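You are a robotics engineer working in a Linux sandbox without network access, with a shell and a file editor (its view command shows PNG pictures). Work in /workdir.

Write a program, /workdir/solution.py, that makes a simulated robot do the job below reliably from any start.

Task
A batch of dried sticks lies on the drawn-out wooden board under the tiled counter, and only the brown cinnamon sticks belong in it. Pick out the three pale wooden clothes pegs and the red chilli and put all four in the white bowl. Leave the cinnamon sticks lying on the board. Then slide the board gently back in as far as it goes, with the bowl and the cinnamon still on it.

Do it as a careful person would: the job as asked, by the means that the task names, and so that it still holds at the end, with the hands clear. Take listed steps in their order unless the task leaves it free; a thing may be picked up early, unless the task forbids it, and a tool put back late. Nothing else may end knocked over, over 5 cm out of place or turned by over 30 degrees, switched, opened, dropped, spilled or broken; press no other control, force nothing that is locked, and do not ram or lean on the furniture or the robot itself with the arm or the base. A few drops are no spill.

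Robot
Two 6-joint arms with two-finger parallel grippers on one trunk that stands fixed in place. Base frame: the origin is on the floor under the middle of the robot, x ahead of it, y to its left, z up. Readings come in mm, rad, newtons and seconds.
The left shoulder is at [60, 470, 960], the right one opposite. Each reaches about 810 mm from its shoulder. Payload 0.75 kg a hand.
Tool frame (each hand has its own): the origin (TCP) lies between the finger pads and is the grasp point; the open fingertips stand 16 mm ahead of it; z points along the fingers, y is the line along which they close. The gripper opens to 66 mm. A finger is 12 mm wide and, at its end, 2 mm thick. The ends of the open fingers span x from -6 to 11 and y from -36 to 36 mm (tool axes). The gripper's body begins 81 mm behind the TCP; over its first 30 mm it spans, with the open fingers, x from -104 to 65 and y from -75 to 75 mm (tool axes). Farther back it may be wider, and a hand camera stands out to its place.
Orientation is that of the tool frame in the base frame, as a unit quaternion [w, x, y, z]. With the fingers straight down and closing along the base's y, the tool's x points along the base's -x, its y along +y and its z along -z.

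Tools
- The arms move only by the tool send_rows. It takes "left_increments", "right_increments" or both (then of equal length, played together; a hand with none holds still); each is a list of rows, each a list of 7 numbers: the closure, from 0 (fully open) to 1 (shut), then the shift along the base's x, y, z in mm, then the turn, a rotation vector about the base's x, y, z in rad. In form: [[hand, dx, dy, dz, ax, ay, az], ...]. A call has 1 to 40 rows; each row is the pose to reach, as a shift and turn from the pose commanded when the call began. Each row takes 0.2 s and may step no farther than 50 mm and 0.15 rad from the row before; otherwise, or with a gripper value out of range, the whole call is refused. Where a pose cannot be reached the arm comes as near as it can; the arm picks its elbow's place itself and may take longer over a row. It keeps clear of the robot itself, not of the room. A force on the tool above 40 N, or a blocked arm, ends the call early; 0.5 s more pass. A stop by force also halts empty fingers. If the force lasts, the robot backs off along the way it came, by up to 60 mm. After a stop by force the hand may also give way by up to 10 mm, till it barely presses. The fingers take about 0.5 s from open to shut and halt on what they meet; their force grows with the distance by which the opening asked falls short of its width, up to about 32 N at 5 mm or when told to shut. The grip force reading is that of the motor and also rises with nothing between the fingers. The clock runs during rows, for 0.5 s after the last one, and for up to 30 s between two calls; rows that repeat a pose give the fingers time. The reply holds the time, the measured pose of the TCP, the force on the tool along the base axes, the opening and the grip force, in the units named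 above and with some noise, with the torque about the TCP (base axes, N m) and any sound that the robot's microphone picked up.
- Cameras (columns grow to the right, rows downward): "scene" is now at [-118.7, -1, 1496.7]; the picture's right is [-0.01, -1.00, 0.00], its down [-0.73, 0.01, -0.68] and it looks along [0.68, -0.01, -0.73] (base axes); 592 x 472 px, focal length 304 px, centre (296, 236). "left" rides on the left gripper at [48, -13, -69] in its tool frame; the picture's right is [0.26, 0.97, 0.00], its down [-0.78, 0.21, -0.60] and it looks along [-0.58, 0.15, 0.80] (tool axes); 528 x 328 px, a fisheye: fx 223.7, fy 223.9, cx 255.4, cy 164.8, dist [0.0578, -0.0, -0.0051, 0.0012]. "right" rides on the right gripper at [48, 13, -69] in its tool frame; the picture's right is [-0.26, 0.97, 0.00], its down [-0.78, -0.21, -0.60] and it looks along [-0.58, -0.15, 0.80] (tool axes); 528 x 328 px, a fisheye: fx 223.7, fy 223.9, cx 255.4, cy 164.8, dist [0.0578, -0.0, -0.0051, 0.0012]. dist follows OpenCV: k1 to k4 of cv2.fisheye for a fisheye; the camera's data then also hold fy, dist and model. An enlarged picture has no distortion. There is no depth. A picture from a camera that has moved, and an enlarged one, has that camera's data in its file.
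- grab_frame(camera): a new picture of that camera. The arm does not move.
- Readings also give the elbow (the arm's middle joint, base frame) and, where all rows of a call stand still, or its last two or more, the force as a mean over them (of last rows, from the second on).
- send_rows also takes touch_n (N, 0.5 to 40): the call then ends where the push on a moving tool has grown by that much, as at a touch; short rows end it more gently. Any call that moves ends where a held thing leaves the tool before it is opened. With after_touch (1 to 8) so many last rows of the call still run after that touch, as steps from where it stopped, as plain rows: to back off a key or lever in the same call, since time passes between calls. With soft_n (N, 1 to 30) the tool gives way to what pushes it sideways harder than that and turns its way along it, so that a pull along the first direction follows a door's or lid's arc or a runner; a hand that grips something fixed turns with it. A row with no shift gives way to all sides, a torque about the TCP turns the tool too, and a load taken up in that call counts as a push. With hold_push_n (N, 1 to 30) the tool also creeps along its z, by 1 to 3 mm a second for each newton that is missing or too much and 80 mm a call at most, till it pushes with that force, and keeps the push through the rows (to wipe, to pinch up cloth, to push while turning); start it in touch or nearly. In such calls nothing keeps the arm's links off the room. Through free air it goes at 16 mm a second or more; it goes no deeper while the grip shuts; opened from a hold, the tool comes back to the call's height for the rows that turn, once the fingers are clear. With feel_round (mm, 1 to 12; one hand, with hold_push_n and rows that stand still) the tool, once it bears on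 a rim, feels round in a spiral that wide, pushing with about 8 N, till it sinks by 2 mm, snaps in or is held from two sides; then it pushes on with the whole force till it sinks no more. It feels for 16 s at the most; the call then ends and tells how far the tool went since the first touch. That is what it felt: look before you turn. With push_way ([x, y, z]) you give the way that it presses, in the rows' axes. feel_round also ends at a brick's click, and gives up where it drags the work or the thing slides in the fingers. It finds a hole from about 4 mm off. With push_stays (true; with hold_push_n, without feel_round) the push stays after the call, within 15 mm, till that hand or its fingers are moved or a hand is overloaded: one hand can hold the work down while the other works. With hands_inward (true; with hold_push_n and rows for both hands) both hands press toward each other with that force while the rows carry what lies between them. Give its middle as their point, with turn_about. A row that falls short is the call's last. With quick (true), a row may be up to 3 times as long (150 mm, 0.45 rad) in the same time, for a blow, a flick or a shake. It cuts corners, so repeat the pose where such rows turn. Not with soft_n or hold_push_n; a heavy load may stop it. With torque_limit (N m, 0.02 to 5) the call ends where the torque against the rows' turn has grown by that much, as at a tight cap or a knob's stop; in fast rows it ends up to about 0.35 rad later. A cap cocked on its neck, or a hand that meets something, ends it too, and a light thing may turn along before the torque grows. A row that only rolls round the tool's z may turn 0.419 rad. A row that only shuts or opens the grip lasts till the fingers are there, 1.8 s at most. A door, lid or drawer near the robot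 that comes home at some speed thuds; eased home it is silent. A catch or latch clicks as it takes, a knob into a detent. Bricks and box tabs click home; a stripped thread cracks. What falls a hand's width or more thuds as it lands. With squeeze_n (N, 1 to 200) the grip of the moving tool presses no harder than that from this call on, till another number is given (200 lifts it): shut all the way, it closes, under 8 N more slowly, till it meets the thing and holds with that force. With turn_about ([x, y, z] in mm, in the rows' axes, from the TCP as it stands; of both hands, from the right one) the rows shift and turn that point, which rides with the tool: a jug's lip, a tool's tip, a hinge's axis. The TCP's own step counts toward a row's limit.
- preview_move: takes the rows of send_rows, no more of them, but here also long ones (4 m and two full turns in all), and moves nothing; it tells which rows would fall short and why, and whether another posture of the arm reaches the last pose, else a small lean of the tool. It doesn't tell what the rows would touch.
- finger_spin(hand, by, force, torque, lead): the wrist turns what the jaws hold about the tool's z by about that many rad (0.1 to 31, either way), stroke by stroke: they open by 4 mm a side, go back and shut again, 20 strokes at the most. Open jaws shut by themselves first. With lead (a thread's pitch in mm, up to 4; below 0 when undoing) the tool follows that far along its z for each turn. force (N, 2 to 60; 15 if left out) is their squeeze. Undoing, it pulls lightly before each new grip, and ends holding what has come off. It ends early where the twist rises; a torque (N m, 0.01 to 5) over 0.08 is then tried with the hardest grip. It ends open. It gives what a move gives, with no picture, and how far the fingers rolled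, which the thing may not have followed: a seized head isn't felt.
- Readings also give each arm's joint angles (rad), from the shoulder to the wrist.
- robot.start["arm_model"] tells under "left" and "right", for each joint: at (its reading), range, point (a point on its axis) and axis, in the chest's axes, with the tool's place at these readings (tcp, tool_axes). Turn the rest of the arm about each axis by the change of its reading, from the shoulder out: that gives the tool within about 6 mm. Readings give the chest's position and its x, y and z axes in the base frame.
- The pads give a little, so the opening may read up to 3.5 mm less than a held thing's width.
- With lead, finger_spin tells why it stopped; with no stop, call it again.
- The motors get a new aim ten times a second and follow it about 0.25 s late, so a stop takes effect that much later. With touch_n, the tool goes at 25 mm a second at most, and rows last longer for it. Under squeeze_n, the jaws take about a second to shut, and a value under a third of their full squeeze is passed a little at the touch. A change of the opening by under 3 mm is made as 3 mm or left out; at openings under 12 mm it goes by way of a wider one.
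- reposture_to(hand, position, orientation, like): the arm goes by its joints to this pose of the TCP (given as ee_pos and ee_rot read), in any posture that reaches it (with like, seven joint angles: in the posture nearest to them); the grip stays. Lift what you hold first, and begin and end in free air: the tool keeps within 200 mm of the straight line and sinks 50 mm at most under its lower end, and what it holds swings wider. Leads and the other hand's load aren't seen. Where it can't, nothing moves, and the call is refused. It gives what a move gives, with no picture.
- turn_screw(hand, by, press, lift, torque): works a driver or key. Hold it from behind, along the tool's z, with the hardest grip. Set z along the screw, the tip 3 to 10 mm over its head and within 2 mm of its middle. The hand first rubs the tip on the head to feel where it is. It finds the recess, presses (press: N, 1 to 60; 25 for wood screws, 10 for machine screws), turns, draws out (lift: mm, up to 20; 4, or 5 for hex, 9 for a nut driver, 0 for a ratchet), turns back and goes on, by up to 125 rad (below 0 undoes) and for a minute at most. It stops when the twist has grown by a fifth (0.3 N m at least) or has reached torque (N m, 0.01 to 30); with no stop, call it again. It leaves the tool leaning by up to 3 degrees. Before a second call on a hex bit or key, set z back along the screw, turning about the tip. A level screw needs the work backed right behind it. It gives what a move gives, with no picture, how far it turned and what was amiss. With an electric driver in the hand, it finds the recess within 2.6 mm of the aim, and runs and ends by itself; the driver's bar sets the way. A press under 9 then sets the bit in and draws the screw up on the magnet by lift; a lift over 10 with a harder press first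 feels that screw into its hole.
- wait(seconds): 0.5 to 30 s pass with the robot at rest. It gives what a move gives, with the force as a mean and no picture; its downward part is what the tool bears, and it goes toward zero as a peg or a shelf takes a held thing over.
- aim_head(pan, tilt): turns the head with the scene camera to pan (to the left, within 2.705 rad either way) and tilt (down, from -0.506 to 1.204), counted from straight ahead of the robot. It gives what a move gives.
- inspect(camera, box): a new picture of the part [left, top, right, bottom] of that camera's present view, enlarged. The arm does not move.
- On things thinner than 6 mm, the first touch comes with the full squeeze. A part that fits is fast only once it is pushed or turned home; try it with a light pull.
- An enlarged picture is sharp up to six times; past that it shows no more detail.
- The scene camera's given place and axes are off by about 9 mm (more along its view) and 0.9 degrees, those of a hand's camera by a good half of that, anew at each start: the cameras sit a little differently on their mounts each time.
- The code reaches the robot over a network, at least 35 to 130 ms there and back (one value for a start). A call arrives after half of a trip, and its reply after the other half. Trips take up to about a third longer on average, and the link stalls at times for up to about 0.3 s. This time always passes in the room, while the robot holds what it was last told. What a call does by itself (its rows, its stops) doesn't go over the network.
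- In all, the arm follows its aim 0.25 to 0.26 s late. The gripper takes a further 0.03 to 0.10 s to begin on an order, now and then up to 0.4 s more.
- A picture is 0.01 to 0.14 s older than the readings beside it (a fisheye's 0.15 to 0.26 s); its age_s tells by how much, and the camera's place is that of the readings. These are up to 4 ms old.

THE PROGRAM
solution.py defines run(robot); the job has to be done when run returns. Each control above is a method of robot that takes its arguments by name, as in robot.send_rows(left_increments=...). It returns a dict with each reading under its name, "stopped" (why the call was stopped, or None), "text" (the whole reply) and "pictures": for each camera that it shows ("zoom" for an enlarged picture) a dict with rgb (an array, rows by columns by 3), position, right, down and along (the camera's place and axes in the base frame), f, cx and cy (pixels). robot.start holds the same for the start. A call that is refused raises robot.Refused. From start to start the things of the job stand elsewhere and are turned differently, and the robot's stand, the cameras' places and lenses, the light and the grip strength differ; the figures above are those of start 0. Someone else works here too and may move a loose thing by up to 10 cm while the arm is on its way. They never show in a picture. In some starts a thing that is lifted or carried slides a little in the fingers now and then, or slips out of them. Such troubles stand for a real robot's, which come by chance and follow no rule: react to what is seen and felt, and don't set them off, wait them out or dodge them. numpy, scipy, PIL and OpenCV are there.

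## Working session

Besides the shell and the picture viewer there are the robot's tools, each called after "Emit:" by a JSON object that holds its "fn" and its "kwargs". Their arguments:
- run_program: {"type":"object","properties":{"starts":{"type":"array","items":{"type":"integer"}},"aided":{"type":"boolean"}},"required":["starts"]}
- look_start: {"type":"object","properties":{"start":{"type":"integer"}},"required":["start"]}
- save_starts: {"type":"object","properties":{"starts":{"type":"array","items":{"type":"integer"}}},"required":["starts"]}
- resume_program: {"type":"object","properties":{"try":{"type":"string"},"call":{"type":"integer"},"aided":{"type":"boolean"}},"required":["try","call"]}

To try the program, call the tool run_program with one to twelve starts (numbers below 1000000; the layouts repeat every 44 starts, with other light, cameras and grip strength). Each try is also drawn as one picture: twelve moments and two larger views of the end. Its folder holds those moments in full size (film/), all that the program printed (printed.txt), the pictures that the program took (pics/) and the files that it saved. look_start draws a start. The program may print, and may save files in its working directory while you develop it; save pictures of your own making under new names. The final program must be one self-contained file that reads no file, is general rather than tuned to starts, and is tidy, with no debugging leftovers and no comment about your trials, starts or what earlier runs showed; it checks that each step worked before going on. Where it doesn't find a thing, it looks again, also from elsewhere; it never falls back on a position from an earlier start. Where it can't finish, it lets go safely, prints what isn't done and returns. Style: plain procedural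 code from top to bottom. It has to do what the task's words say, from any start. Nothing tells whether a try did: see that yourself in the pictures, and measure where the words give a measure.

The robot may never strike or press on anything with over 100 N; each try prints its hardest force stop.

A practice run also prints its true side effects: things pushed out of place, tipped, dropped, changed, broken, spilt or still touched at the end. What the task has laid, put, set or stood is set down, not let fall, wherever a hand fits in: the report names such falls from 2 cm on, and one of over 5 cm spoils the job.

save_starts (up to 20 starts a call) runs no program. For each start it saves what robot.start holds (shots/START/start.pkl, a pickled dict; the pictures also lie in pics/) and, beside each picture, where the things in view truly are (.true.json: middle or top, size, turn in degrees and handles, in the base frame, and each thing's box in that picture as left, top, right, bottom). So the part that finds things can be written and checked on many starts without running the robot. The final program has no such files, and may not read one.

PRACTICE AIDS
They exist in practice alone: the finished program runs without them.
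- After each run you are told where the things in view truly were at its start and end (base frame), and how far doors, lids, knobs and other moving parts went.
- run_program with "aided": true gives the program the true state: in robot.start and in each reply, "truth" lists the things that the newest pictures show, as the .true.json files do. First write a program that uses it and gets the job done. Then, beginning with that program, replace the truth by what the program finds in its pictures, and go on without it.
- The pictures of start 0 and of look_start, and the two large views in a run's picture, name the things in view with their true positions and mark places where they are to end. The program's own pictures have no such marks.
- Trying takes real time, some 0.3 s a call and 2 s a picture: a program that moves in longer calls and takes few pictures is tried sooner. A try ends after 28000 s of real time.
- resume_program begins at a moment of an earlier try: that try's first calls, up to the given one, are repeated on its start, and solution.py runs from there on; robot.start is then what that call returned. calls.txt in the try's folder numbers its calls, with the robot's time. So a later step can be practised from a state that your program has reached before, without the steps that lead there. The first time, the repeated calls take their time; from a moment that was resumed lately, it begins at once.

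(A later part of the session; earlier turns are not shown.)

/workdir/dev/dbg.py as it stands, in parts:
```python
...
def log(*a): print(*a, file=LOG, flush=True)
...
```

```bash
cd /workdir; cat dev/parts/p3_plan.py
```

```text
# ---------------------------------------------------------------- planning

def shortfall(value, wanted, scale):
    return (np.maximum(wanted - value, 0.0) / scale) ** 2


def from_bowl(world, points, hollow=False):
    """Distance of the points from the bowl, taken as solid or, for a hand that reaches in, as a wall."""
    radius, height = norm(level(points - world["bowl"])), points[..., 2] - world["bowl"][2] + RIM_HEIGHT
    wall = radius - np.interp(height, BOWL_PROFILE[:, 1], BOWL_PROFILE[:, 0])
    if hollow:
        wall = np.abs(wall + 2.0) - 2.0
    return np.where(height > RIM_HEIGHT, np.hypot(np.maximum(wall, 0.0), height - RIM_HEIGHT), 0.9 * wall)


def from_counter(world, points):
    return np.hypot(np.maximum(world["counter"] - on_board(world, points)[0], 0.0),
                    np.maximum(points[..., 2] - COUNTER_TOP, 0.0))


def hover(position, rotation, height):
    """The place this high over a pose: straight above it at first, then back along the fingers."""
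    straight = min(height, 18.0)
    return position + straight * UP + (height - straight) * rotation[..., 2] / rotation[..., 2:, 2]


def reach_cost(hand, position, rotation, heights):
    """What it costs to come near the arm's limits at the pose(s) and over them."""
    slack = np.min([solve_joints(hand, hover(position, rotation, height), rotation)[1] for height in heights], 0)
    return np.where(slack > 2.0, shortfall(slack, 22.0, 10.0), np.inf)


def room_cost(world, position, rotation, opening, things, heights):
    """What it costs to bring the gripper near the bowl, the furniture and these things."""
    fingers, body = gripper_points(opening)
    points = np.vstack([fingers, body])
    room = np.full(len(position), np.inf)
    for height in heights:
        placed = carried(points, hover(position, rotation, height), rotation)
        room = np.min([room, from_bowl(world, placed).min(1), from_counter(world, placed).min(1),
                       placed[:, len(fingers):, 2].min(1) - BOARD_TOP], 0)
    cost = np.where(room > 2.0, shortfall(room, 25.0, 9.0), np.inf)
    low = carried(np.vstack([fingers[:48], gripper_points(THICKNESS)[0][:48], body]), position, rotation)
    for thing in things:
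        gap = from_thing(thing, low).min(1)
        cost += np.where(gap > -1.0, shortfall(gap, 13.0, 4.0 if thing["kind"] == "cinnamon" else 6.0), np.inf)
    return cost


def sweep_cost(thing, point, skew, others):
    """What it costs when fingers that close askew at the point(s) swing the thing toward these others."""
    spine = np.linspace(-0.5, 0.5, 9) * (LENGTH[thing["kind"]] - THICKNESS) - ((point - thing["at"]) @ unit(thing["yaw"]))[:, None]
    swept = point[:, None] + spine[..., None] * unit(thing["yaw"] + np.outer([0.0, 0.5, 1.0], skew))[:, :, None]
    cost = np.zeros(len(point))
    for other in others:
        gap = from_thing(other, swept).min(-1) - THICKNESS / 2
        cost += shortfall(gap.min(0), np.minimum(gap[0], 14.0), 3.0 if other["kind"] == "cinnamon" else 8.0)
    return cost


def cheapest(cost, extra):
    """The index and cost of the best candidate. The dearer `extra` cost is only worked out as far as needed."""
    order = np.argsort(cost)
    best, least = order[0], np.inf
    for first in range(0, len(order), 400):
        batch = order[first:first + 400]
        batch = batch[cost[batch] < least]
        if len(batch) == 0:
            break
        total = cost[batch] + extra(batch)
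        if total.min() < least:
            best, least = batch[total.argmin()], total.min()
    return best, least


def tip_down(point, rotation, opening):
    """The TCP's place(s) at which the fingertips just touch the board on either side of the point."""
    lowest = 5.0 * np.abs(rotation[..., 2, 0]) + opening / 2 * np.abs(rotation[..., 2, 1])
    return level(point) + (BOARD_TOP + lowest)[..., None] * UP - FINGERTIP * rotation[..., 2]


def plan_grasp(hand, world, thing, keep=None):
    """The best way for this hand to take the thing; with `keep`, one near that earlier plan."""
    end, skew, pitch, roll, offset = grid((0, 180), (0, -12, 12, -24, 24, -35, 35, -45, 45), (-15, 0, 10, 20, 28, 34, 40, 45, 52),
                                          (0, -8, 8, -15, 15), np.arange(-3, 4) * 0.12 * LENGTH[thing["kind"]])
    rotation = attitude(thing["yaw"] + np.radians(end + skew), np.radians(pitch), np.radians(roll))
    point = thing["at"] + offset[:, None] * unit(thing["yaw"] + np.radians(end))
    others = [other for other in world["things"] if other is not thing and norm(other["at"] - thing["at"]) < 220.0]
    cost = (skew / 25) ** 2 + (roll / 10) ** 2 + (5.5 * offset / LENGTH[thing["kind"]]) ** 2 + ((pitch - 22) / 35) ** 2
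    cost += sweep_cost(thing, point, np.radians(skew), others)
    for failed in thing["tried"][1:]:    # one failure may be chance
        cost += 2.0 * (failed["hand"] == hand) * (norm(turn_between(failed["rotation"], rotation)) < 0.15)
    if keep is not None:
        cost += (norm(turn_between(keep["rotation"], rotation)) / 0.25) ** 2 + ((offset - keep["offset"]) / 14) ** 2
    width = THICKNESS / np.cos(np.radians(skew)) + 14.0 * np.abs(np.tan(np.radians(skew)))
    plans = []
    for opening in (46.0, 34.0, 25.0):
        position = tip_down(point, rotation, opening)
        play = (opening - width) / 2
        base = np.where(play > 4.0, cost + shortfall(play, 14.0, 6.0), np.inf) + (opening * np.sin(np.radians(roll)) / 6) ** 2
        best, total = cheapest(base + reach_cost(hand, position, rotation, (0.0, NEAR_HEIGHT, FAR_HEIGHT)),
                               lambda i: room_cost(world, position[i], rotation[i], opening, others, (0.0, NEAR_HEIGHT, 60.0)))
        plans.append({"hand": hand, "position": position[best], "rotation": rotation[best], "opening": opening,
                      "offset": offset[best], "cost": total})
    return min(plans, key=lambda plan: plan["cost"])


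def hold_of(kind, rotation, offset):
    """How a thing that was taken off the board in this attitude lies in the tool frame."""
    axis = np.cross(rotation[:, 1], UP)
    axis /= norm(axis)
    middle = FINGERTIP * rotation[:, 2] + (THICKNESS / 2 - 5.0 * abs(rotation[2, 0])) * UP - offset * axis
    ends = middle + np.outer([-0.5, 0.5], axis) * (LENGTH[kind] - THICKNESS)
    return {"kind": kind, "middle": middle @ rotation, "axis": axis @ rotation, "ends": ends @ rotation}


def plan_lift(hand, world, hold):
    """How far to move sideways in lifting, so that the held thing keeps well over the board."""
    position, rotation = pose(hand)
    way, length = grid(np.arange(0, 360, 20), np.arange(0, 81, 16))
    drift = length[:, None] * unit(np.radians(way))
    rotations, climb = np.tile(rotation, (len(drift), 1, 1)), CLEAR_HEIGHT - BOARD_TOP - STRAIGHT_LIFT
    cost = (length / 80) ** 2 + shortfall(inside_edge(world, position + rotation @ hold["middle"] + drift), 80.0, 25.0)
    for share in (0.3, 0.6, 1.0):
        passing = position + STRAIGHT_LIFT * UP + share * (drift + climb * UP)
        sagged = passing - 15.0 * UP
        cost += reach_cost(hand, passing, rotations, (0.0,)) + room_cost(world, sagged, rotations, THICKNESS, [], (0.0,))
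        cost += shortfall(from_bowl(world, carried(hold["ends"], sagged, rotations)).min(1), 28.0, 8.0)
    return drift[cost.argmin()]


def plan_release(hand, world, hold):
    """The best pose in which to lay the held thing in the bowl, on what is there already."""
    pile = world["bowl"][2] - RIM_HEIGHT + BOARD_TOP + PILE[min(len(world["in_bowl"]), len(PILE) - 1)]
    outward = bearing(world["bowl"] - SHOULDER[hand])
    turn, pitch, roll, short, height = grid((0, -20, 20, -40, 40), np.arange(5, 46, 5), (0, -12, 12), (-8, 0, 8, 16), np.arange(6, 39, 4))
    rotation = attitude(outward + np.radians(turn), np.radians(pitch), np.radians(roll))
    middle = level(world["bowl"]) - short[:, None] * unit(outward) + (pile + height)[:, None] * UP
    position = middle - rotation @ hold["middle"]
    ends = carried(hold["ends"], position, rotation)
    # One end may stand out over the rim, but not the middle.
    inside = -from_bowl(world, np.minimum(ends, [np.inf, np.inf, world["bowl"][2]])) - 4.0
    fits = np.minimum(inside.min(1), ends[..., 2].min(1) - pile + 1.0) - THICKNESS / 2
    cost = (height / 14) ** 2 + (short / 12) ** 2 + (turn / 60) ** 2 + (roll / 20) ** 2 + shortfall(fits, 4.0, 4.0)
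    cost = np.where((fits > 0.0) & (middle[:, 2] < world["bowl"][2]), cost, np.inf)
    cost += reach_cost(hand, position, rotation, (0.0, NEAR_HEIGHT, FAR_HEIGHT))
    points = np.vstack(gripper_points(RELEASE_OPENING))

    def room(i):
        placed = carried(points, position[i], rotation[i])
        gap = np.minimum(from_bowl(world, placed, hollow=True), from_counter(world, placed)).min(1)
        return np.where(gap > 3.0, shortfall(gap, 16.0, 6.0), np.inf)

    best, total = cheapest(cost, room)
    return {"position": position[best], "rotation": rotation[best], "fall": height[best], "cost": total}


def plan_relay(hand, world, hold, facing):
    """Where on the board to lay the held thing, level as it was taken, so that the other hand can take it."""
    other = "left" if hand == "right" else "right"
    inward, left = board_axes(world)
    depth, side, turn = grid(np.arange(50, 260, 25), np.arange(-200, 201, 25), np.arange(-180, 180, 15))
    spot = world["front"] + depth[:, None] * inward + side[:, None] * left + THICKNESS / 2 * UP
    rotation = Rotation.from_euler("z", turn, degrees=True).as_matrix() @ facing
    position, axis = spot - rotation @ hold["middle"], rotation @ hold["axis"]
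    ends = spot[:, None] + np.outer([-0.5, 0.0, 0.5], np.ones(3)) * LENGTH[hold["kind"]] * axis[:, None]
    gap = np.min([inside_edge(world, ends) - 10.0, from_bowl(world, ends) - 35.0,
                  *[from_thing(thing, ends) for thing in world["things"]]], 0).min(1)
    cost = np.where(gap > 15.0, shortfall(gap, 45.0, 15.0), np.inf) + reach_cost(hand, position, rotation, (0.0, NEAR_HEIGHT, FAR_HEIGHT))
    takes = [attitude(bearing(way * axis), np.radians(pitch)) for way in (1, -1) for pitch in (15, 33)]
    costs = np.array([reach_cost(other, tip_down(spot, take, 46.0), take, (0.0, NEAR_HEIGHT, FAR_HEIGHT)) for take in takes])
    take = np.array(takes)[costs.argmin(0), np.arange(len(spot))]

    def room(i):
        return (room_cost(world, position[i], rotation[i], RELEASE_OPENING, world["things"], (0.0, 60.0))
                + room_cost(world, tip_down(spot[i], take[i], 46.0), take[i], 46.0, world["things"], (0.0, 60.0)))

    best, total = cheapest(cost + costs.min(0) + (norm(level(position - pose(hand)[0])) / 300) ** 2, room)
    return {"position": position[best], "rotation": rotation[best], "cost": total}


def travel_left(world, spots, leeway):
    """How much farther the board may go in with the bowl on these spots.

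    The bowl is too tall to pass under the counter, and it must not end out of place: it has to stay
    within the leeway either of its place on the board or of its place in the room.
    """
    depth, side = on_board(world, spots)
    forward, aside = world["bowl_place"][0] - depth, world["bowl_place"][1] - side
    till_astray = forward - world["slid"] + np.sqrt(np.maximum(leeway ** 2 - aside ** 2, 0.0))
    till_astray = np.where(np.hypot(forward, aside) < leeway, np.inf, np.where(np.abs(aside) < leeway, till_astray, -np.inf))
    return np.minimum(np.minimum(world["counter"] - depth - RIM_RADIUS - 4.0, world["counter"] - BOARD_HOME + 16.0), till_astray)


def plan_draw(world, gain):
    """How far to draw the bowl toward the front so that the board goes in farthest. None unless that gains so much."""
    inward, left = board_axes(world)
    length, astray = np.arange(-80.0, 360.0, 2.0), world["bowl_place"][1] - on_board(world, world["bowl"])[1]
    shift = np.outer(astray * (1.0 - np.exp(-np.abs(length) / RIM_RADIUS)), left) - np.outer(length, inward)
    spots = world["bowl"] + shift
    worth = travel_left(world, spots, LEEWAY - 6.0) - 0.02 * np.abs(length)
    worth[inside_edge(world, spots) < BOWL_PROFILE[0, 0] + 12.0] = -np.inf
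    way = level(world["bowl"]) + np.linspace(0.0, 1.0, 20)[:, None, None] * shift + (BOARD_TOP + THICKNESS / 2) * UP
    for thing in world["things"]:
        gap = from_thing(thing, way) - BOWL_PROFILE[1, 0]
        worth[gap.min(0) < np.minimum(gap[0] - 0.5, 6.0)] = -np.inf
    secure = inside_edge(world, world["bowl"]) > BOWL_PROFILE[0, 0]
    staying = travel_left(world, world["bowl"], LEEWAY) if secure else -np.inf
    return length[worth.argmax()] if worth.max() > staying + gain else None


def plan_hook(hand, world, length):
    """How this hand can hook one fingertip inside the bowl and draw it this far toward the front.

    The bowl swings into line behind the fingertip and turns as it does. So the fingertip runs along
    the line through the bowl's own place, which also undoes what an earlier draw has turned.
    """
    inward, left = board_axes(world)
    aside = np.clip(world["bowl_place"][1] - on_board(world, world["bowl"])[1], -30.0, 30.0)
    pull, ahead = -np.sign(length) * inward, np.sqrt(HOOK_RADIUS ** 2 - aside ** 2)
    way, turn, pitch, roll = grid((-1, 1), (0, 15, 30, 40, 50), np.arange(0, 43, 7), np.arange(-21, 29, 7))
    rotation = attitude(bearing(pull) + np.radians(way * (90 - turn)), np.radians(pitch), np.radians(way * roll))
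    tip = way[:, None] * HOOK_OPENING / 2 * rotation[..., 1] + FINGERTIP * rotation[..., 2]
    # A leaning finger bears on the bowl not with its very tip, but higher up.
    beyond = 8.0 * (rotation[..., 2] @ left) / -rotation[..., 2, 2]
    touch = world["bowl"] + np.outer(aside + beyond, left) + ahead * pull - HOOK_DEPTH * UP - tip
    start, shift = touch - 13.0 * pull, (13.0 + abs(length) + 0.6 * (HOOK_RADIUS - ahead)) * pull
    cost = ((pitch / 35) ** 2 + (turn / 60) ** 2 + ((roll - 7) / 20) ** 2
            + reach_cost(hand, start, rotation, (0.0, 36.0, 90.0)) + reach_cost(hand, start + shift, rotation, (0.0, 60.0)))
    fingers, body = gripper_points(HOOK_OPENING)
    flank = fingers[(fingers[:, 1] > 0) & (fingers[:, 2] < FINGERTIP - 10.0)]

    def room(i):
        placed = np.hstack([carried(np.vstack([fingers, body]), hover(start[i], rotation[i], height), rotation[i]) for height in (0.0, 18.0, 36.0)])
        gap = np.minimum(from_bowl(world, placed, hollow=True), from_counter(world, placed) - 10.0).min(1)
        placed = carried(flank * np.where([False, True, False], way[i, None, None], 1.0), touch[i] - 10.0 * UP, rotation[i])
        clear = np.where(placed[..., 2] < world["bowl"][2], -from_bowl(world, placed) - 4.0, np.inf).min(1)
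        return np.where(gap > 3.0, shortfall(gap, 12.0, 5.0) + shortfall(clear, 3.0, 3.5), np.inf)

    best, total = cheapest(cost, room)
    return {"hand": hand, "position": start[best], "rotation": rotation[best], "shift": shift, "cost": total}


def plan_push(hand, world, distance):
    """Where and how this hand's shut fingers can push on the board's edge over the whole distance."""
    inward, left = board_axes(world)
    side, turn, pitch = grid(np.arange(-215, 216, 10), np.arange(-75, 76, 15), (15, 25, 35))
    depth = BOARD_NOSE * (1 - np.sqrt(1 - (side / BOARD_HALF_WIDTH) ** 2))
    rotation = attitude(world["heading"] + np.radians(turn), np.radians(pitch))
    position = (world["front"] + np.outer(depth - 5.0, inward) + np.outer(side, left)
                - 0.65 * BOARD_THICKNESS * UP - FINGERTIP * rotation[..., 2])
    cost = (side / 130) ** 2 + (turn / 50) ** 2 + ((pitch - 25) / 15) ** 2
    cost = cost + reach_cost(hand, position - PUSH_RUN_UP * inward, rotation, (0.0, NEAR_HEIGHT, 130.0))
    for share in (0.5, 1.0):
        cost = cost + reach_cost(hand, position + (share * distance + 10.0) * inward, rotation, (0.0,))
    points = np.vstack(gripper_points(0.0))

    def room(i):
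        placed = carried(points, position[i], rotation[i])
        gap = np.min([from_bowl(world, placed) - 15.0, from_counter(world, placed + distance * inward),
                      *[from_thing(thing, placed) + 15.0 for thing in world["things"]]], 0).min(1)
        return np.where(gap > 10.0, shortfall(gap, 35.0, 10.0), np.inf)

    best, total = cheapest(cost, room)
    return {"hand": hand, "position": position[best], "rotation": rotation[best], "cost": total}
```

```bash
cd /workdir; cat dev/parts/p4_job.py
```

```text
# ---------------------------------------------------------------- looking

def overview(robot, scene):
    """An enlarged picture of the board from the head camera, whose height is corrected."""
    return lowered(robot.inspect(camera="scene", box=scene["box"])["pictures"]["zoom"], scene["sag"])


def hand_picture(robot, hand):
    """A picture from the hand's camera, with the part that the lens and the fingers leave clear."""
    latest.update(robot.grab_frame(camera=hand))
    picture = latest["pictures"][hand]
    rows, columns = np.indices(picture["rgb"].shape[:2])
    covered = np.hypot(columns - picture["cx"], rows - picture["cy"]) > 1.15 * picture["f"]
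    fingers = gripper_points(latest[f"{hand}_opening"])[0]
    for side in (-1, 1):
        covered |= fill_hull(rows.shape, project(picture, carried(fingers[side * fingers[:, 1] > 0], *pose(hand))))
    return dict(picture, clear=~grow(covered, 10))


def look_down(robot, hand, spot):
    """A picture of this spot from as nearly straight above as the hand reaches."""
    outward = level(spot - SHOULDER[hand])
    place = SHOULDER[hand] + np.clip(norm(outward) - 30.0, 480.0, 670.0) * unit(bearing(outward)) + 20.0 * UP
    closure[hand] = 0.0
    # Rolled over, the hand has its camera on the far side.
    swing(robot, hand, place, attitude(bearing(outward), 0.7) @ Rotation.from_euler("z", 2.6).as_matrix())
    picture = hand_picture(robot, hand)
    park(robot, hand)
    return picture


def sight_bowl(robot, hand, world):
    """The middle of the bowl's rim as this hand finds it from where it is, or None."""
    picture, position = hand_picture(robot, hand), pose(hand)[0]
    rough = find_bowl(picture, world, world["bowl"], 130.0)[0]
    guesses = [world["bowl"], *[cast(picture, rough, RIM_HEIGHT + error) for error in (-16.0, -4.0, 8.0)]]
    middle, normal, fit = max((fit_rim(picture, guess) for guess in guesses), key=lambda rim: rim[2])
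    return position + Rotation.from_rotvec(np.cross(normal, UP)).apply(middle - position) if fit > 0.4 else None


def find_board(robot):
    """Turn the head until the board is in view, and measure it. Gives None if it is nowhere."""
    for pan, tilt in ((0.05, 0.78), (0.4, 0.8), (-0.35, 0.8), (0.05, 0.6)):
        robot.aim_head(pan=pan, tilt=tilt)
        picture = robot.grab_frame(camera="scene")["pictures"]["scene"]
        rough = spot_board(picture)
        inward, left = board_axes(rough)
        depth, side = np.array([(-70, 0), (10, 250), (10, -250), (200, 380), (200, -380), (560, 360), (560, -360)]).T
        corners = project(picture, rough["front"] + np.outer(depth, inward) + np.outer(side, left))
        size = np.array(picture["rgb"].shape[1::-1])
        box = [int(value) for value in (*np.clip(corners.min(0), 0, size - 20), *np.clip(corners.max(0), 20, size))]
        board = fit_board(overview(robot, {"box": box, "sag": 0.0}), rough)
        if board["fit"] > 0.6:
            return dict(board, box=box)
    return None


def measure_slide(picture, scene):
    """How far the board has gone in since it was first seen."""
    wood, inward = woodness(picture), board_axes(scene)[0]
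    points, normals = board_outline(scene, picture["position"])
    nose = normals @ inward < -0.5
    slides = np.arange(-60.0, scene["counter"] - 100.0)
    fits = [edge_contrast(picture, wood, points[nose] + slide * inward, normals[nose], 5.0).mean() for slide in slides]
    return slides[np.argmax(fits)]


def shift_world(world, offset):
    world["front"], world["bowl"] = world["front"] + offset, world["bowl"] + offset
    world["offset"] = world["offset"] + offset
    for thing in world["things"]:
        thing["at"] = thing["at"] + offset


def note_bowl(scene, world):
    """Keep track of the bowl's own place on the board, which goes along where someone else moves the bowl."""
    here = np.array(on_board(world, world["bowl"]))
    if scene["bowl_seen"] is not None and norm(here - scene["bowl_seen"]) > 22.0:
        scene["bowl_place"] = scene["bowl_place"] + here - scene["bowl_seen"]
    scene["bowl_seen"], world["bowl_place"] = here, scene["bowl_place"]


def survey(robot, scene):
    """Where the board, the bowl and the things are now, as the hands would find them. None without a bowl."""
    for hand in SHOULDER:
        park(robot, hand)
    # Where the head doesn't find the bowl in two pictures, each hand looks for it.
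    for hand in (None, None, *SHOULDER):
        picture = overview(robot, scene)
        slid, inward = measure_slide(picture, scene), board_axes(scene)[0]
        world = {"front": scene["front"] + slid * inward, "heading": scene["heading"], "counter": scene["counter"] - slid,
                 "slid": slid, "in_bowl": scene["in_bowl"], "offset": np.zeros(3)}
        middle = world["front"] + 230.0 * inward
        world["bowl"], fit = find_bowl(look_down(robot, hand, middle) if hand else picture, world, middle, 330.0)
        if fit > 0.45:
            note_bowl(scene, world)
            world["things"] = credible(scene, world, find_things(picture, world, 5.0))
            shift_world(world, np.median(scene["offsets"] or np.zeros((1, 3)), 0))
            return world
    return None


def credible(scene, world, things):
    """These finds, each with the grasps tried on it, without those that are likely to be no thing at all."""
    sure = [thing["kind"] for thing in things if thing["fit"] > SURE_FIT[thing["kind"]]]
    kept = []
    for thing in things:
        kind = thing["kind"]
        thing["tried"] = [grasp for grasp, place in scene["tried"] if norm(place - on_board(world, thing["at"])) < 15.0]
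        missing = WANTED.get(kind, np.inf) - scene["in_bowl"].count(kind)
        clear, expected = (True, missing > 0) if thing["fit"] > SURE_FIT[kind] else (False, missing > sure.count(kind))
        if kind not in WANTED or (clear and expected) or ((clear or expected) and len(thing["tried"]) < 2):
            kept.append(thing)
    return kept


def strays_among(things):
    return [thing for thing in things if thing["kind"] in WANTED]


def look_behind_bowl(robot, scene, world):
    """Look down with the hands' cameras for pegs and chilli that the bowl hides from the head."""
    hidden = level(world["bowl"]) + 90.0 * unit(bearing(world["bowl"]))
    for hand in sorted(SHOULDER, key=lambda hand: norm(hidden - SHOULDER[hand])):
        picture = look_down(robot, hand, hidden)
        bowl, fit = find_bowl(picture, world, world["bowl"], 50.0)
        things = find_things(picture, dict(world, bowl=bowl if fit > 0.3 else world["bowl"]), 8.0)
        strays = strays_among(credible(scene, world, [thing for thing in things if norm(level(thing["at"] - hidden)) < 100.0]))
        if strays:
            return strays
    return []


# ---------------------------------------------------------------- pegs and chilli

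def holding(hand):
    return 3.0 < latest[f"{hand}_opening"] < 17.0


def close_in(robot, scene, world, thing, grasp):
    """Bring the open fingers just over the thing, under the hand's camera. Gives the grasp as it stands then, or None."""
    hand, height, radius, sag = grasp["hand"], FAR_HEIGHT, 60.0 if thing["tried"] else 36.0, 0.0
    closure[hand] = 1.0 - grasp["opening"] / FULL_OPENING
    if not swing(robot, hand, hover(grasp["position"], grasp["rotation"], height), grasp["rotation"]):
        return None
    for _ in range(6):
        picture = hand_picture(robot, hand)
        if height == FAR_HEIGHT and thing["kind"] == "peg":
            sag = judge_sag(picture, world, thing)
        seen = find_again(lowered(picture, sag), world, thing, radius)
        miss = level(seen["at"] - thing["at"])
        moved = abs(np.sin(seen["yaw"] - thing["yaw"])) > 0.4 or norm(miss) > radius
        if moved or seen["fit"] < FAINT * SURE_FIT[thing["kind"]]:
            return None
        # Distances are what a low camera tells least well, and along the thing they matter little.
        lengthwise = (miss @ unit(seen["yaw"])) * unit(seen["yaw"])
        shift_world(world, miss - lengthwise * (height == NEAR_HEIGHT))
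        thing["yaw"] = seen["yaw"]
        earlier, grasp = grasp, plan_grasp(hand, world, thing, keep=grasp)
        if np.isinf(grasp["cost"]) and height > NEAR_HEIGHT:
            shift_world(world, -lengthwise)
            grasp = plan_grasp(hand, world, thing, keep=earlier)
        if np.isinf(grasp["cost"]):
            return None
        scene["offsets"].append(world["offset"])
        closure[hand] = 1.0 - grasp["opening"] / FULL_OPENING
        position, rotation = pose(hand)
        astray = norm(level(hover(grasp["position"], grasp["rotation"], height) - position))
        if height == NEAR_HEIGHT and astray < 7.0 and norm(turn_between(rotation, grasp["rotation"])) < 0.12:
            return grasp
        height, radius = max(height - 45.0, NEAR_HEIGHT), 36.0
        if not settle(robot, hand, hover(grasp["position"], grasp["rotation"], height), grasp["rotation"], tolerance=height / 5):
            return None
    return None


def pick(robot, world, thing, grasp):
    """Go down till the fingertips touch the board, and lift the thing. Gives the hold, or None."""
    hand = grasp["hand"]
    lower(robot, hand, grasp["position"] - 14.0 * UP, grasp["rotation"])
    hold = hold_of(thing["kind"], pose(hand)[1], grasp["offset"])
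    shut(robot, hand, SQUEEZE[thing["kind"]])
    if not holding(hand):
        open_to(robot, hand, grasp["opening"])
        return None
    (position, rotation), drift = pose(hand), plan_lift(hand, world, hold)
    top = CLEAR_HEIGHT - BOARD_TOP + 18.0
    climbs = np.linspace(0.0, top, 11)[1:, None]
    shares = np.maximum(climbs - STRAIGHT_LIFT, 0.0) / (top - STRAIGHT_LIFT)
    follow(robot, hand, position + climbs * UP + shares * drift, np.tile(rotation, (len(climbs), 1, 1)))
    return hold if holding(hand) else None


def let_go(robot, hand):
    """Open a little and draw the fingers out. Tells whether they held the thing till then."""
    held = holding(hand)
    open_to(robot, hand, RELEASE_OPENING)
    rise(robot, hand, CLEAR_HEIGHT)
    return held


def put_in_bowl(robot, hand, world, hold):
    """Carry the held thing to the bowl under the hand's camera, and lay it in. Tells whether it did."""
    height = FAR_HEIGHT
    for _ in range(12):
        release = plan_release(hand, world, hold)
        if np.isinf(release["cost"]) or not holding(hand):
            return False
        over = hover(release["position"], release["rotation"], height)
        if height == FAR_HEIGHT:
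            arrived = rise(robot, hand, CLEAR_HEIGHT) and swing(robot, hand, over, release["rotation"])
        else:
            arrived = settle(robot, hand, over, release["rotation"], tolerance=height / 5)
        if not arrived:
            height = FAR_HEIGHT
        elif height > NEAR_HEIGHT:
            bowl = sight_bowl(robot, hand, world)
            if bowl is None:
                return False
            miss, world["bowl"] = norm(bowl - world["bowl"]), bowl
            if miss > 35.0:
                height = FAR_HEIGHT
            elif miss < 12.0 or height == FAR_HEIGHT:
                height = max(height - 45.0, NEAR_HEIGHT)
        elif lower(robot, hand, release["position"], release["rotation"]) < min(20.0, 45.0 - release["fall"]):
            return let_go(robot, hand)
        else:
            height = FAR_HEIGHT
    return False


def lay_on_board(robot, hand, world, hold, grasp):
    """Lay the held thing down on a free place that the other hand reaches, or else back where it was."""
    rise(robot, hand, CLEAR_HEIGHT)
    relay = plan_relay(hand, world, hold, grasp["rotation"])
    position, rotation = ((grasp if np.isinf(relay["cost"]) else relay)[key] for key in ("position", "rotation"))
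    swing(robot, hand, hover(position, rotation, FAR_HEIGHT), rotation)
    if holding(hand):
        settle(robot, hand, hover(position, rotation, NEAR_HEIGHT), rotation, tolerance=8.0)
        lower(robot, hand, position - 8.0 * UP, rotation)
    let_go(robot, hand)


def choose(world, strays):
    """The thing to take next with its grasp, and whether that hand reaches into the bowl."""
    to_bowl = {hand: plan_release(hand, world, hold_of("peg", attitude(0.0, 0.45), 0.0))["cost"] for hand in SHOULDER}
    limit = min(max(7.0, min(to_bowl.values())), 15.0)
    options = []
    for thing in strays:
        later = 10.0 * (thing["kind"] != "chilli") + 30.0 * (thing["fit"] < SURE_FIT[thing["kind"]])
        for hand in SHOULDER:
            grasp, direct = plan_grasp(hand, world, thing), to_bowl[hand] <= limit
            tries = sum(failed["hand"] == hand for failed in thing["tried"][1:])
            cost = grasp["cost"] + later + (0.3 * to_bowl[hand] if direct else 12.0) + (2.0 * tries ** 2 if tries < 7 else np.inf)
            options.append((cost, thing, grasp, direct))
    return min(options, key=lambda option: option[0])


def sort_things(robot, scene):
    """Put the pegs and the chilli in the bowl. Gives what isn't done, or None."""
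    for _ in range(36):
        world = survey(robot, scene)
        if world is None:
            return "the bowl was not found"
        strays = strays_among(world["things"])
        if not strays and len(scene["in_bowl"]) < sum(WANTED.values()):
            strays = look_behind_bowl(robot, scene, world)
            world["things"] += strays
        if not strays:
            return None
        cost, thing, grasp, direct = choose(world, strays)
        if (np.isinf(cost) or not direct) and draw_bowl(robot, scene, world):
            continue
        if np.isinf(cost) and len(thing["tried"]) > 2:
            return f"a {thing['kind']} lies where no hand can take it"
        scene["tried"].append((grasp, np.array(on_board(world, thing["at"]))))
        if np.isinf(cost):
            continue
        hand, grasp = grasp["hand"], close_in(robot, scene, world, thing, grasp)
        hold = grasp and pick(robot, world, thing, grasp)
        if hold is None:
            continue
        world["things"] = [other for other in world["things"] if other is not thing]
        if direct and put_in_bowl(robot, hand, world, hold):
            scene["in_bowl"].append(thing["kind"])
        elif holding(hand):
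            lay_on_board(robot, hand, world, hold, grasp)
    return "a peg or the chilli is still on the board"


# ---------------------------------------------------------------- the bowl and the board

def hook_bowl(robot, scene, world, hook):
    """Reach into the bowl under the hand's camera and pull. Tells whether the hand got as far as the bowl."""
    hand, position, rotation, shift = (hook[key] for key in ("hand", "position", "rotation", "shift"))
    closure[hand] = 1.0 - HOOK_OPENING / FULL_OPENING
    if not swing(robot, hand, hover(position, rotation, 90.0), rotation):
        return False
    for height, doubt in ((55.0, 42.0), (36.0, 22.0)):
        bowl = sight_bowl(robot, hand, world)
        if bowl is None:
            return False
        miss = bowl - world["bowl"]
        position, world["bowl"], world["offset"] = position + miss, bowl, world["offset"] + level(miss)
        scene["offsets"].append(world["offset"])
        if norm(level(miss)) > doubt or not settle(robot, hand, hover(position, rotation, height), rotation, tolerance=height / 7):
            return False
    if lower(robot, hand, position, rotation) < 8.0:
        send(robot, hand, [[0.0, 0.0, 12.0, 0.0, 0.0, 0.0]])    # takes up the play of the joints
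        for share in np.linspace(0.0, 1.0, int(norm(shift) / 20.0) + 2)[1:]:
            if not glide(robot, hand, position + share * shift, rotation, step=7.0):
                break
        glide(robot, hand, pose(hand)[0] + 6.0 * UP - 12.0 * shift / norm(shift), rotation, step=7.0)
    return True


def draw_bowl(robot, scene, world):
    """Where the bowl would stop the board early, draw it forward on the board. Tells whether that was tried."""
    length = plan_draw(world, 3.0 + 1.5 * scene["draws"])
    if length is None or scene["draws"] >= 9:
        return False
    # A long way is gone in two draws, so that the second can straighten the bowl.
    length -= 90.0 * (length > 130.0)
    hook = min((plan_hook(hand, world, length) for hand in SHOULDER), key=lambda plan: plan["cost"])
    if np.isinf(hook["cost"]):
        return False
    scene["draws"] += 1
    way, goal = np.sign(length), scene["bowl_seen"][0] - length
    allowance = scene["allowance"].get((hook["hand"], way), 0.0)
    hook["shift"] *= 1.0 + allowance / norm(hook["shift"])
    if hook_bowl(robot, scene, world, hook):
        scene["bowl_seen"] = None
        lost = way * (scene["bowl_seen"][0] - goal) if survey(robot, scene) else np.inf
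        # A hand loses much the same part of the way each time, unless its finger has slipped out.
        if lost < 22.0:
            scene["allowance"][hook["hand"], way] = np.clip(allowance + 0.8 * lost, -8.0, 25.0)
    return True


def make_room(robot, scene):
    """Set the bowl where it lets the board go in farthest. Gives what isn't done, or None."""
    while True:
        world = survey(robot, scene)
        if world is None:
            return "the bowl was not found"
        if not draw_bowl(robot, scene, world):
            return None


def push_board(robot, scene, world, goal):
    """Push the board in slowly, watching its edge, till it has slid this far. Tells whether it met its stop first."""
    push = min((plan_push(hand, world, goal - world["slid"]) for hand in SHOULDER), key=lambda plan: plan["cost"])
    if np.isinf(push["cost"]):
        return False
    hand, rotation, inward = push["hand"], push["rotation"], board_axes(world)[0]
    start = push["position"] - PUSH_RUN_UP * inward
    closure[hand] = 1.0
    if not (swing(robot, hand, hover(start, rotation, 130.0), rotation) and settle(robot, hand, start, rotation, tolerance=8.0)
            and settle(robot, hand, start + 25.0 * inward, rotation, tolerance=6.0)):
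        return False
    slid, pressed, home = world["slid"], 0.0, False
    for _ in range(40):
        gone = (pose(hand)[0] - start) @ inward
        slipped_off = gone - (slid - world["slid"]) > PUSH_RUN_UP + 45.0
        if slid > goal - 2.0 or slipped_off or home or pressed > 40.0:
            break
        step = np.clip(0.5 * (goal - slid), 4.0, 25.0)
        if not glide(robot, hand, start + (gone + step) * inward, rotation, step=step / 4):
            pressed = np.inf
        gain = (pose(hand)[0] - start) @ inward - gone
        pressed = pressed + step - gain if gain < 0.35 * step else 0.0
        slid = measure_slide(overview(robot, scene), scene)
        home = pressed > 11.0 and scene["counter"] - slid < BOARD_HOME + 16.0
    glide(robot, hand, pose(hand)[0] - 60.0 * inward, rotation)
    return home


def slide_board_in(robot, scene):
    """Slide the board in till it meets its stop or the bowl allows no more. Gives what isn't done, or None."""
    world = survey(robot, scene)
    if world is None:
        return "the bowl was not found"
    goal = world["slid"] + max(travel_left(world, world["bowl"], LEEWAY) - 3.0, 0.0)
    for _ in range(4):
        home = push_board(robot, scene, world, goal)
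        world = survey(robot, scene)
        if world is None:
            return "the bowl is no longer seen on the board"
        if home:
            return None
        if world["slid"] > goal - 8.0:
            short = world["counter"] - BOARD_HOME
            if short > 10.0:
                print(f"The board is in as far as the bowl allows, about {short:.0f} mm short of its own stop.")
            return None
    return "the board would not slide in all the way"


def do_job(robot):
    """Gives what isn't done, or None."""
    for hand in SHOULDER:
        park(robot, hand)
    scene = find_board(robot)
    if scene is None:
        return "the board was not found"
    scene.update(offsets=[], tried=[], in_bowl=[], draws=0, allowance={}, bowl_place=np.zeros(2), bowl_seen=np.zeros(2))
    # Drawing the bowl forward may uncover something, so the board is looked over once more.
    problem = sort_things(robot, scene) or make_room(robot, scene) or sort_things(robot, scene)
    if problem:
        return f"{problem}, so the board stays out"
    if len(scene["in_bowl"]) < sum(WANTED.values()):
        print(f"Only {len(scene['in_bowl'])} things were laid in the bowl, but no other peg or chilli is to be seen on the board.")
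    return slide_board_in(robot, scene)


def run(robot):
    latest.update(robot.start)
    closure.update(left=0.0, right=0.0)
    problem = do_job(robot)
    for hand in SHOULDER:
        if closure[hand] == 1.0 and holding(hand):
            position, rotation = pose(hand)
            lower(robot, hand, level(position) + BOARD_TOP * UP, rotation)
            let_go(robot, hand)
        park(robot, hand)
    if problem:
        print(f"Not done: {problem}.")
```

```bash
cd /workdir; ls runs | tail -12; ls runs/030_start172 runs/030_start172/film; cat dev/dbg.py
```

```text
029_start168
029_start172
030_start109
030_start133
030_start135
030_start137
030_start138
030_start142
030_start153
030_start172
030_start89
030_start97
runs/030_start172:
calls.txt
film
film.png
log.txt
pics
printed.txt
rec.pkl
solution.py

runs/030_start172/film:
00_0s.png
01_20s.png
02_38s.png
03_67s.png
04_85s.png
05_112s.png
06_134s.png
07_168s.png
08_200s.png
09_253s.png
10_297s.png
11_364s.png


# ================= debug wrapper (practice only)
import sys, functools, pickle, time, traceback
np.set_printoptions(precision=1, suppress=True, linewidth=200)
LOG = open("log.txt", "w"); REC = []
def log(*a): print(*a, file=LOG, flush=True)
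def _ang(R):
    a = Rotation.from_matrix(R).as_euler('ZXY', degrees=True); return (round(a[0]), round((360 - a[2]) % 360 - 180), round(a[1]))
def _fmt(v):
        return '{' + ' '.join(f"{k}={_fmt(x)}" for k, x in v.items() if k not in ('rgb', 'clear', 'right', 'down', 'along', 'dist', 'box', 'offsets')) + '}'
    if isinstance(v, (list, tuple)): return '[' + ', '.join(_fmt(x) for x in v) + ']'
    if isinstance(v, np.ndarray): return str(_ang(v)) if v.shape == (3, 3) else str(v)
    if isinstance(v, (float, np.floating)): return f"{v:.2f}"
    return str(v)
class Spy:
    def __init__(s, r): s.r = r; s.n = 0; s.truth = {}
    def __getattr__(s, k):
        f = getattr(s.r, k)
        if k in ('start', 'Refused'): return f
        def g(**kw):
            try: r = f(**kw)
            except s.r.Refused as e: log('REFUSED', k, kw, e); print('REFUSED', s.n, e); raise
            s.n += 1
            if r.get('truth') and r.get('pictures'):
                s.truth = r['truth']
                log('      TRUTH', ' '.join(f"{t['name'].split()[-1]}{[round(x) for x in t['centre']]}{t.get('yaw', t.get('now'))}" + (f"T{t['tilt']}" if t.get('tilt') else '') for t in s.truth))
            if k == 'send_rows':
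                h = 'left' if 'left_increments' in kw else 'right'; rows = kw[h + '_increments']
                extra = [l for l in r['text'].split('\n') if not l.startswith(('left_', 'right_', 'chest', 'head', 'clock', 'left joints', 'right joints'))]
                log(f"   #{s.n} t{r['clock']:.0f} {h[0]} n{len(rows)} d{np.array(rows[-1][1:4])} a{np.degrees(rows[-1][4:])} -> {np.array(r[h+'_ee_pos'])} F{np.array(r[h+'_wrist_force'])} op{r[h+'_opening']} g{r[h+'_grasp_force']}", r['stopped'] or '', ' '.join(extra)[:300])
                CALLS.append((s.n, h, rows, {k: v for k, v in r.items() if k.startswith(h) or k in ('clock', 'stopped')}))
                if r['stopped'] or any(w in r['text'] for w in ('thud', 'knock', 'clink', 'heard')): print(f"#{s.n}", (r['stopped'] or ' '.join(extra))[:90])
            else: log(f"   #{s.n} {k} {kw}")
            return r
        return g
CALLS = []
def _trace(name):
    f = globals()[name]
    @functools.wraps(f)
    def g(*a, **k):
        if name == 'find_again' and sys._getframe(1).f_code.co_name != 'close_in': return f(*a, **k)
        if name in BIG: log(f"> {name}", _fmt([x for x in a[1:] if not (isinstance(x, dict) and ('things' in x or 'box' in x))]))
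        snap = pickle.dumps([({kk: vv for kk, vv in x.items() if kk not in ('rgb', 'clear')} if isinstance(x, dict) else x) for x in a]) if name in KEEP else None
        r = f(*a, **k)
        if name in KEEP: REC.append(dict(name=name, call=SPY.n, args=pickle.loads(snap), result=r, truth=SPY.truth, latest={k: v for k, v in latest.items() if k.startswith(('left', 'right'))}))
        log(f"< {name}", _fmt(r))
        if name in SAY and (not r or name in ('lay_on_board', 'look_behind_bowl')): print(f"#{SPY.n} {name}", _fmt(r)[:100])
        return r
    globals()[name] = g
BIG = ('close_in', 'pick', 'put_in_bowl', 'lay_on_board', 'draw_bowl', 'hook_bowl', 'push_board', 'lower', 'settle', 'look_behind_bowl')
KEEP = ('find_again', 'find_bowl', 'find_things', 'measure_slide')
SAY = ('close_in', 'hook_bowl', 'pick', 'put_in_bowl', 'lay_on_board', 'look_behind_bowl')
for _n in BIG + ('find_board', 'survey', 'find_again', 'find_bowl', 'find_things', 'measure_slide', 'plan_relay', 'shut', 'plan_draw', 'plan_hook', 'sight_bowl', 'fit_rim', 'plan_push', 'choose', 'plan_lift', 'judge_sag'): _trace(_n)
_run = run
def run(robot):
    global SPY
    SPY = Spy(robot); t0 = time.time()
    try: _run(SPY)
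    except Exception: traceback.print_exc(); print(traceback.format_exc()[-900:])
    print('calls', SPY.n, 'clock', latest['clock'], 'real', round(time.time() - t0))
    pickle.dump(dict(rec=REC, calls=CALLS), open('rec.pkl', 'wb'))
```

View /workdir/runs/030_start172/film.png

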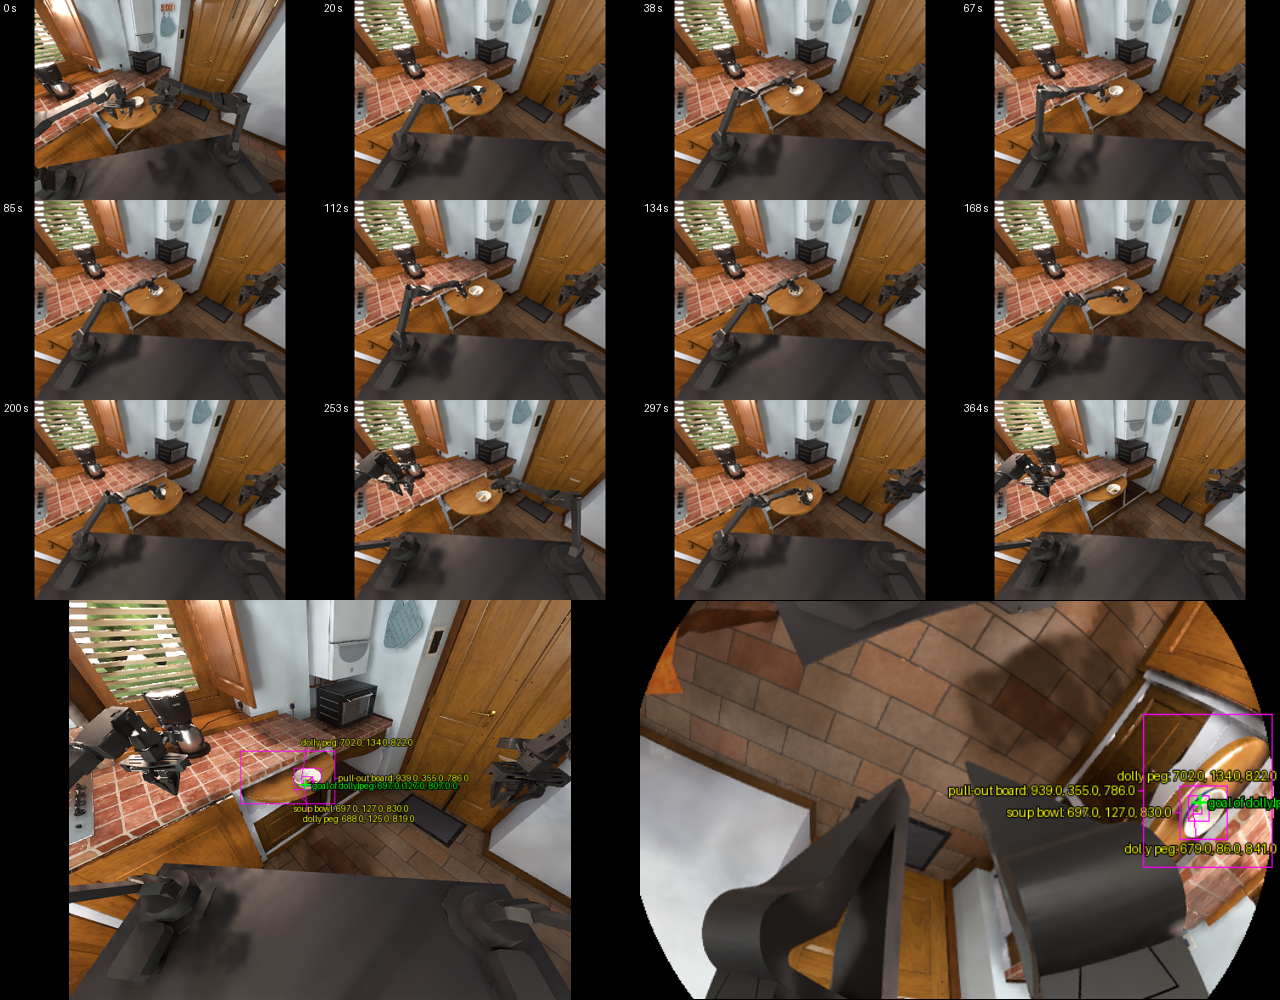

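```bash
cd /workdir; python3 dev/t_turn.py '03[0-9]' | tail -40; cat dev/t_turn.py
```

```text
030_start109 T+16 | l(-75,42,14) v0=-0 du-132 dv+4 t+8 | l(-75,35,7) v0=+4 du-100 dv+4 t+10
030_start142 T-20 | l(-58,42,0) v0=+12 du-73 dv-9 t-12 | r(137,0,-14) v0=+4 du-88 dv-13 t-7
030_start153 T-5 | l(-59,42,7) v0=+13 du-133 dv-6 t-1 | l(-74,42,0) v0=+6 du-90 dv-5 t-4
030_start172 T-7 | l(-61,42,7) v0=+4 du-13 dv-4 t-9 | l(-61,42,0) v0=-0 du-102 dv+1 t+0 | l(-76,42,0) v0=+1 du-89 dv+4 t+6
030_start97 T-21 | l(-76,42,21) v0=-3 du-196 dv-19 t-28 | r(-61,7,7) v0=-13 du-68 dv+6 t+9
import re,glob,sys,numpy as np
for run in sorted(glob.glob('runs/'+(sys.argv[1] if len(sys.argv)>1 else '02[1-9]')+'_*')):
    try: L=open(run+'/log.txt').read().split('\n')
    except: continue
    tr=None;first=None;out=[];hooks=[];pend=None;seen=None
    for l in L:
        m=re.search(r'TRUTH.*bowl\[(\d+), (-?\d+), (\d+)\](-?[\d.]+)',l)
        if m:
            x,y=int(m[1]),int(m[2]); tr=np.array([(x+y)*.7071,(y-x)*.7071,float(m[4])])
            if first is None: first=tr
        if l.startswith('< survey'):
            m=re.search(r'front=\[\s*(\S+)\s+(\S+).*counter=(\S+) slid=(\S+).*bowl=\[\s*(\S+)\s+(\S+).*bowl_place=\[\s*(\S+)\s+(\S+?)\s*\]',l)
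            if m:
                fx,fy,bx,by=map(float,(m[1],m[2],m[5],m[6])); seen=((bx-fx+by-fy)*.7071,(by-fy-bx+fx)*.7071-float(m[8]))
                if pend is not None:
                    d=tr-pend[0]; d[2]=(d[2]+180)%360-180
                    out.append(f"{pend[1]} v0={pend[2][1]:+.0f} du{d[0]:.0f} dv{d[1]:+.0f} t{d[2]:+.0f}"); pend=None
        m=re.match(r'> hook_bowl \[\{hand=(\w).*rotation=\((.*?)\)',l)
        if m: pend=(tr,m[1]+'('+m[2].replace(' ','')+')',seen)
    if out and tr is not None:
        t=(tr[2]-first[2]+180)%360-180
        if any(abs(float(re.search(r'du(\S+)',o)[1]))>60 for o in out) or abs(t)>12: print(run[5:],f"T{t:+.0f} |",' | '.join(out))
```

```bash
cd /workdir; cat > dev/t_end.py <<'EOF'
import re,glob,sys,numpy as np
rows=[]
for run in sorted(glob.glob('runs/'+(sys.argv[1] if len(sys.argv)>1 else '02[7-9]')+'_*')):
    try: L=open(run+'/log.txt').read().split('\n')
    except: continue
    last=None
    for l in L:
        if 'TRUTH' in l and 'bowl[' in l and l.count('peg[')>=2: last=l
    if not last: continue
    b=re.search(r'bowl\[(\d+), (-?\d+), (\d+)\]',last); b=np.array([int(b[i]) for i in (1,2,3)])
    o=[]
    for m in re.finditer(r'(peg|chilli|pepper)\[(\d+), (-?\d+), (\d+)\]',last):
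        p=np.array([int(m[i]) for i in (2,3,4)]); o.append((m[1][0],int(np.hypot(*(p-b)[:2])),p[2]))
        rows.append(o[-1][1:])
    if max(x[1] for x in o)>24: print(run[5:],o)
rows=np.array(rows); print(len(rows),np.percentile(rows[:,0],[50,75,90,95,99,100]),np.percentile(rows[:,1],[50,75,90,95,99,100]))
EOF
python3 dev/t_end.py '02[6-9]'; python3 dev/t_end.py '030'; grep -n "put_in_bowl" runs/030_start172/log.txt | cut -c1-150
```

```text
027_start97 [('c', 4, np.int64(810)), ('p', 3, np.int64(822)), ('p', 5, np.int64(833)), ('p', 204, np.int64(805))]
029_start154 [('c', 10, np.int64(810)), ('p', 2, np.int64(822)), ('p', 10, np.int64(823)), ('p', 30, np.int64(834))]
192 [  5.     9.    13.    17.45  20.9  204.  ] [822.   833.   839.5  842.45 844.   844.  ]
030_start172 [('c', 6, np.int64(810)), ('p', 9, np.int64(819)), ('p', 8, np.int64(822)), ('p', 44, np.int64(841))]
40 [ 6.    8.   10.   11.   31.13 44.  ] [822.   833.   841.2  843.   843.61 844.  ]
49:> put_in_bowl [left, {kind=chilli middle=[-1.5 -0.  11.9] axis=[-0.9  0.   0.3] ends=[[ 24.9  -0.    2.5]
85:< put_in_bowl True
127:> put_in_bowl [left, {kind=peg middle=[-1.5 -0.  12. ] axis=[-0.9  0.   0.3] ends=[[ 35.2  -0.   -1.3]
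163:< put_in_bowl True
205:> put_in_bowl [left, {kind=peg middle=[-1.5  0.  12. ] axis=[-0.9 -0.   0.4] ends=[[ 35.    0.   -1.7]
241:< put_in_bowl True
419:> put_in_bowl [right, {kind=peg middle=[-21.1  -0.   40.7] axis=[-0.6 -0.   0.8] ends=[[  2.4  -0.    9.5]
465:< put_in_bowl True
```

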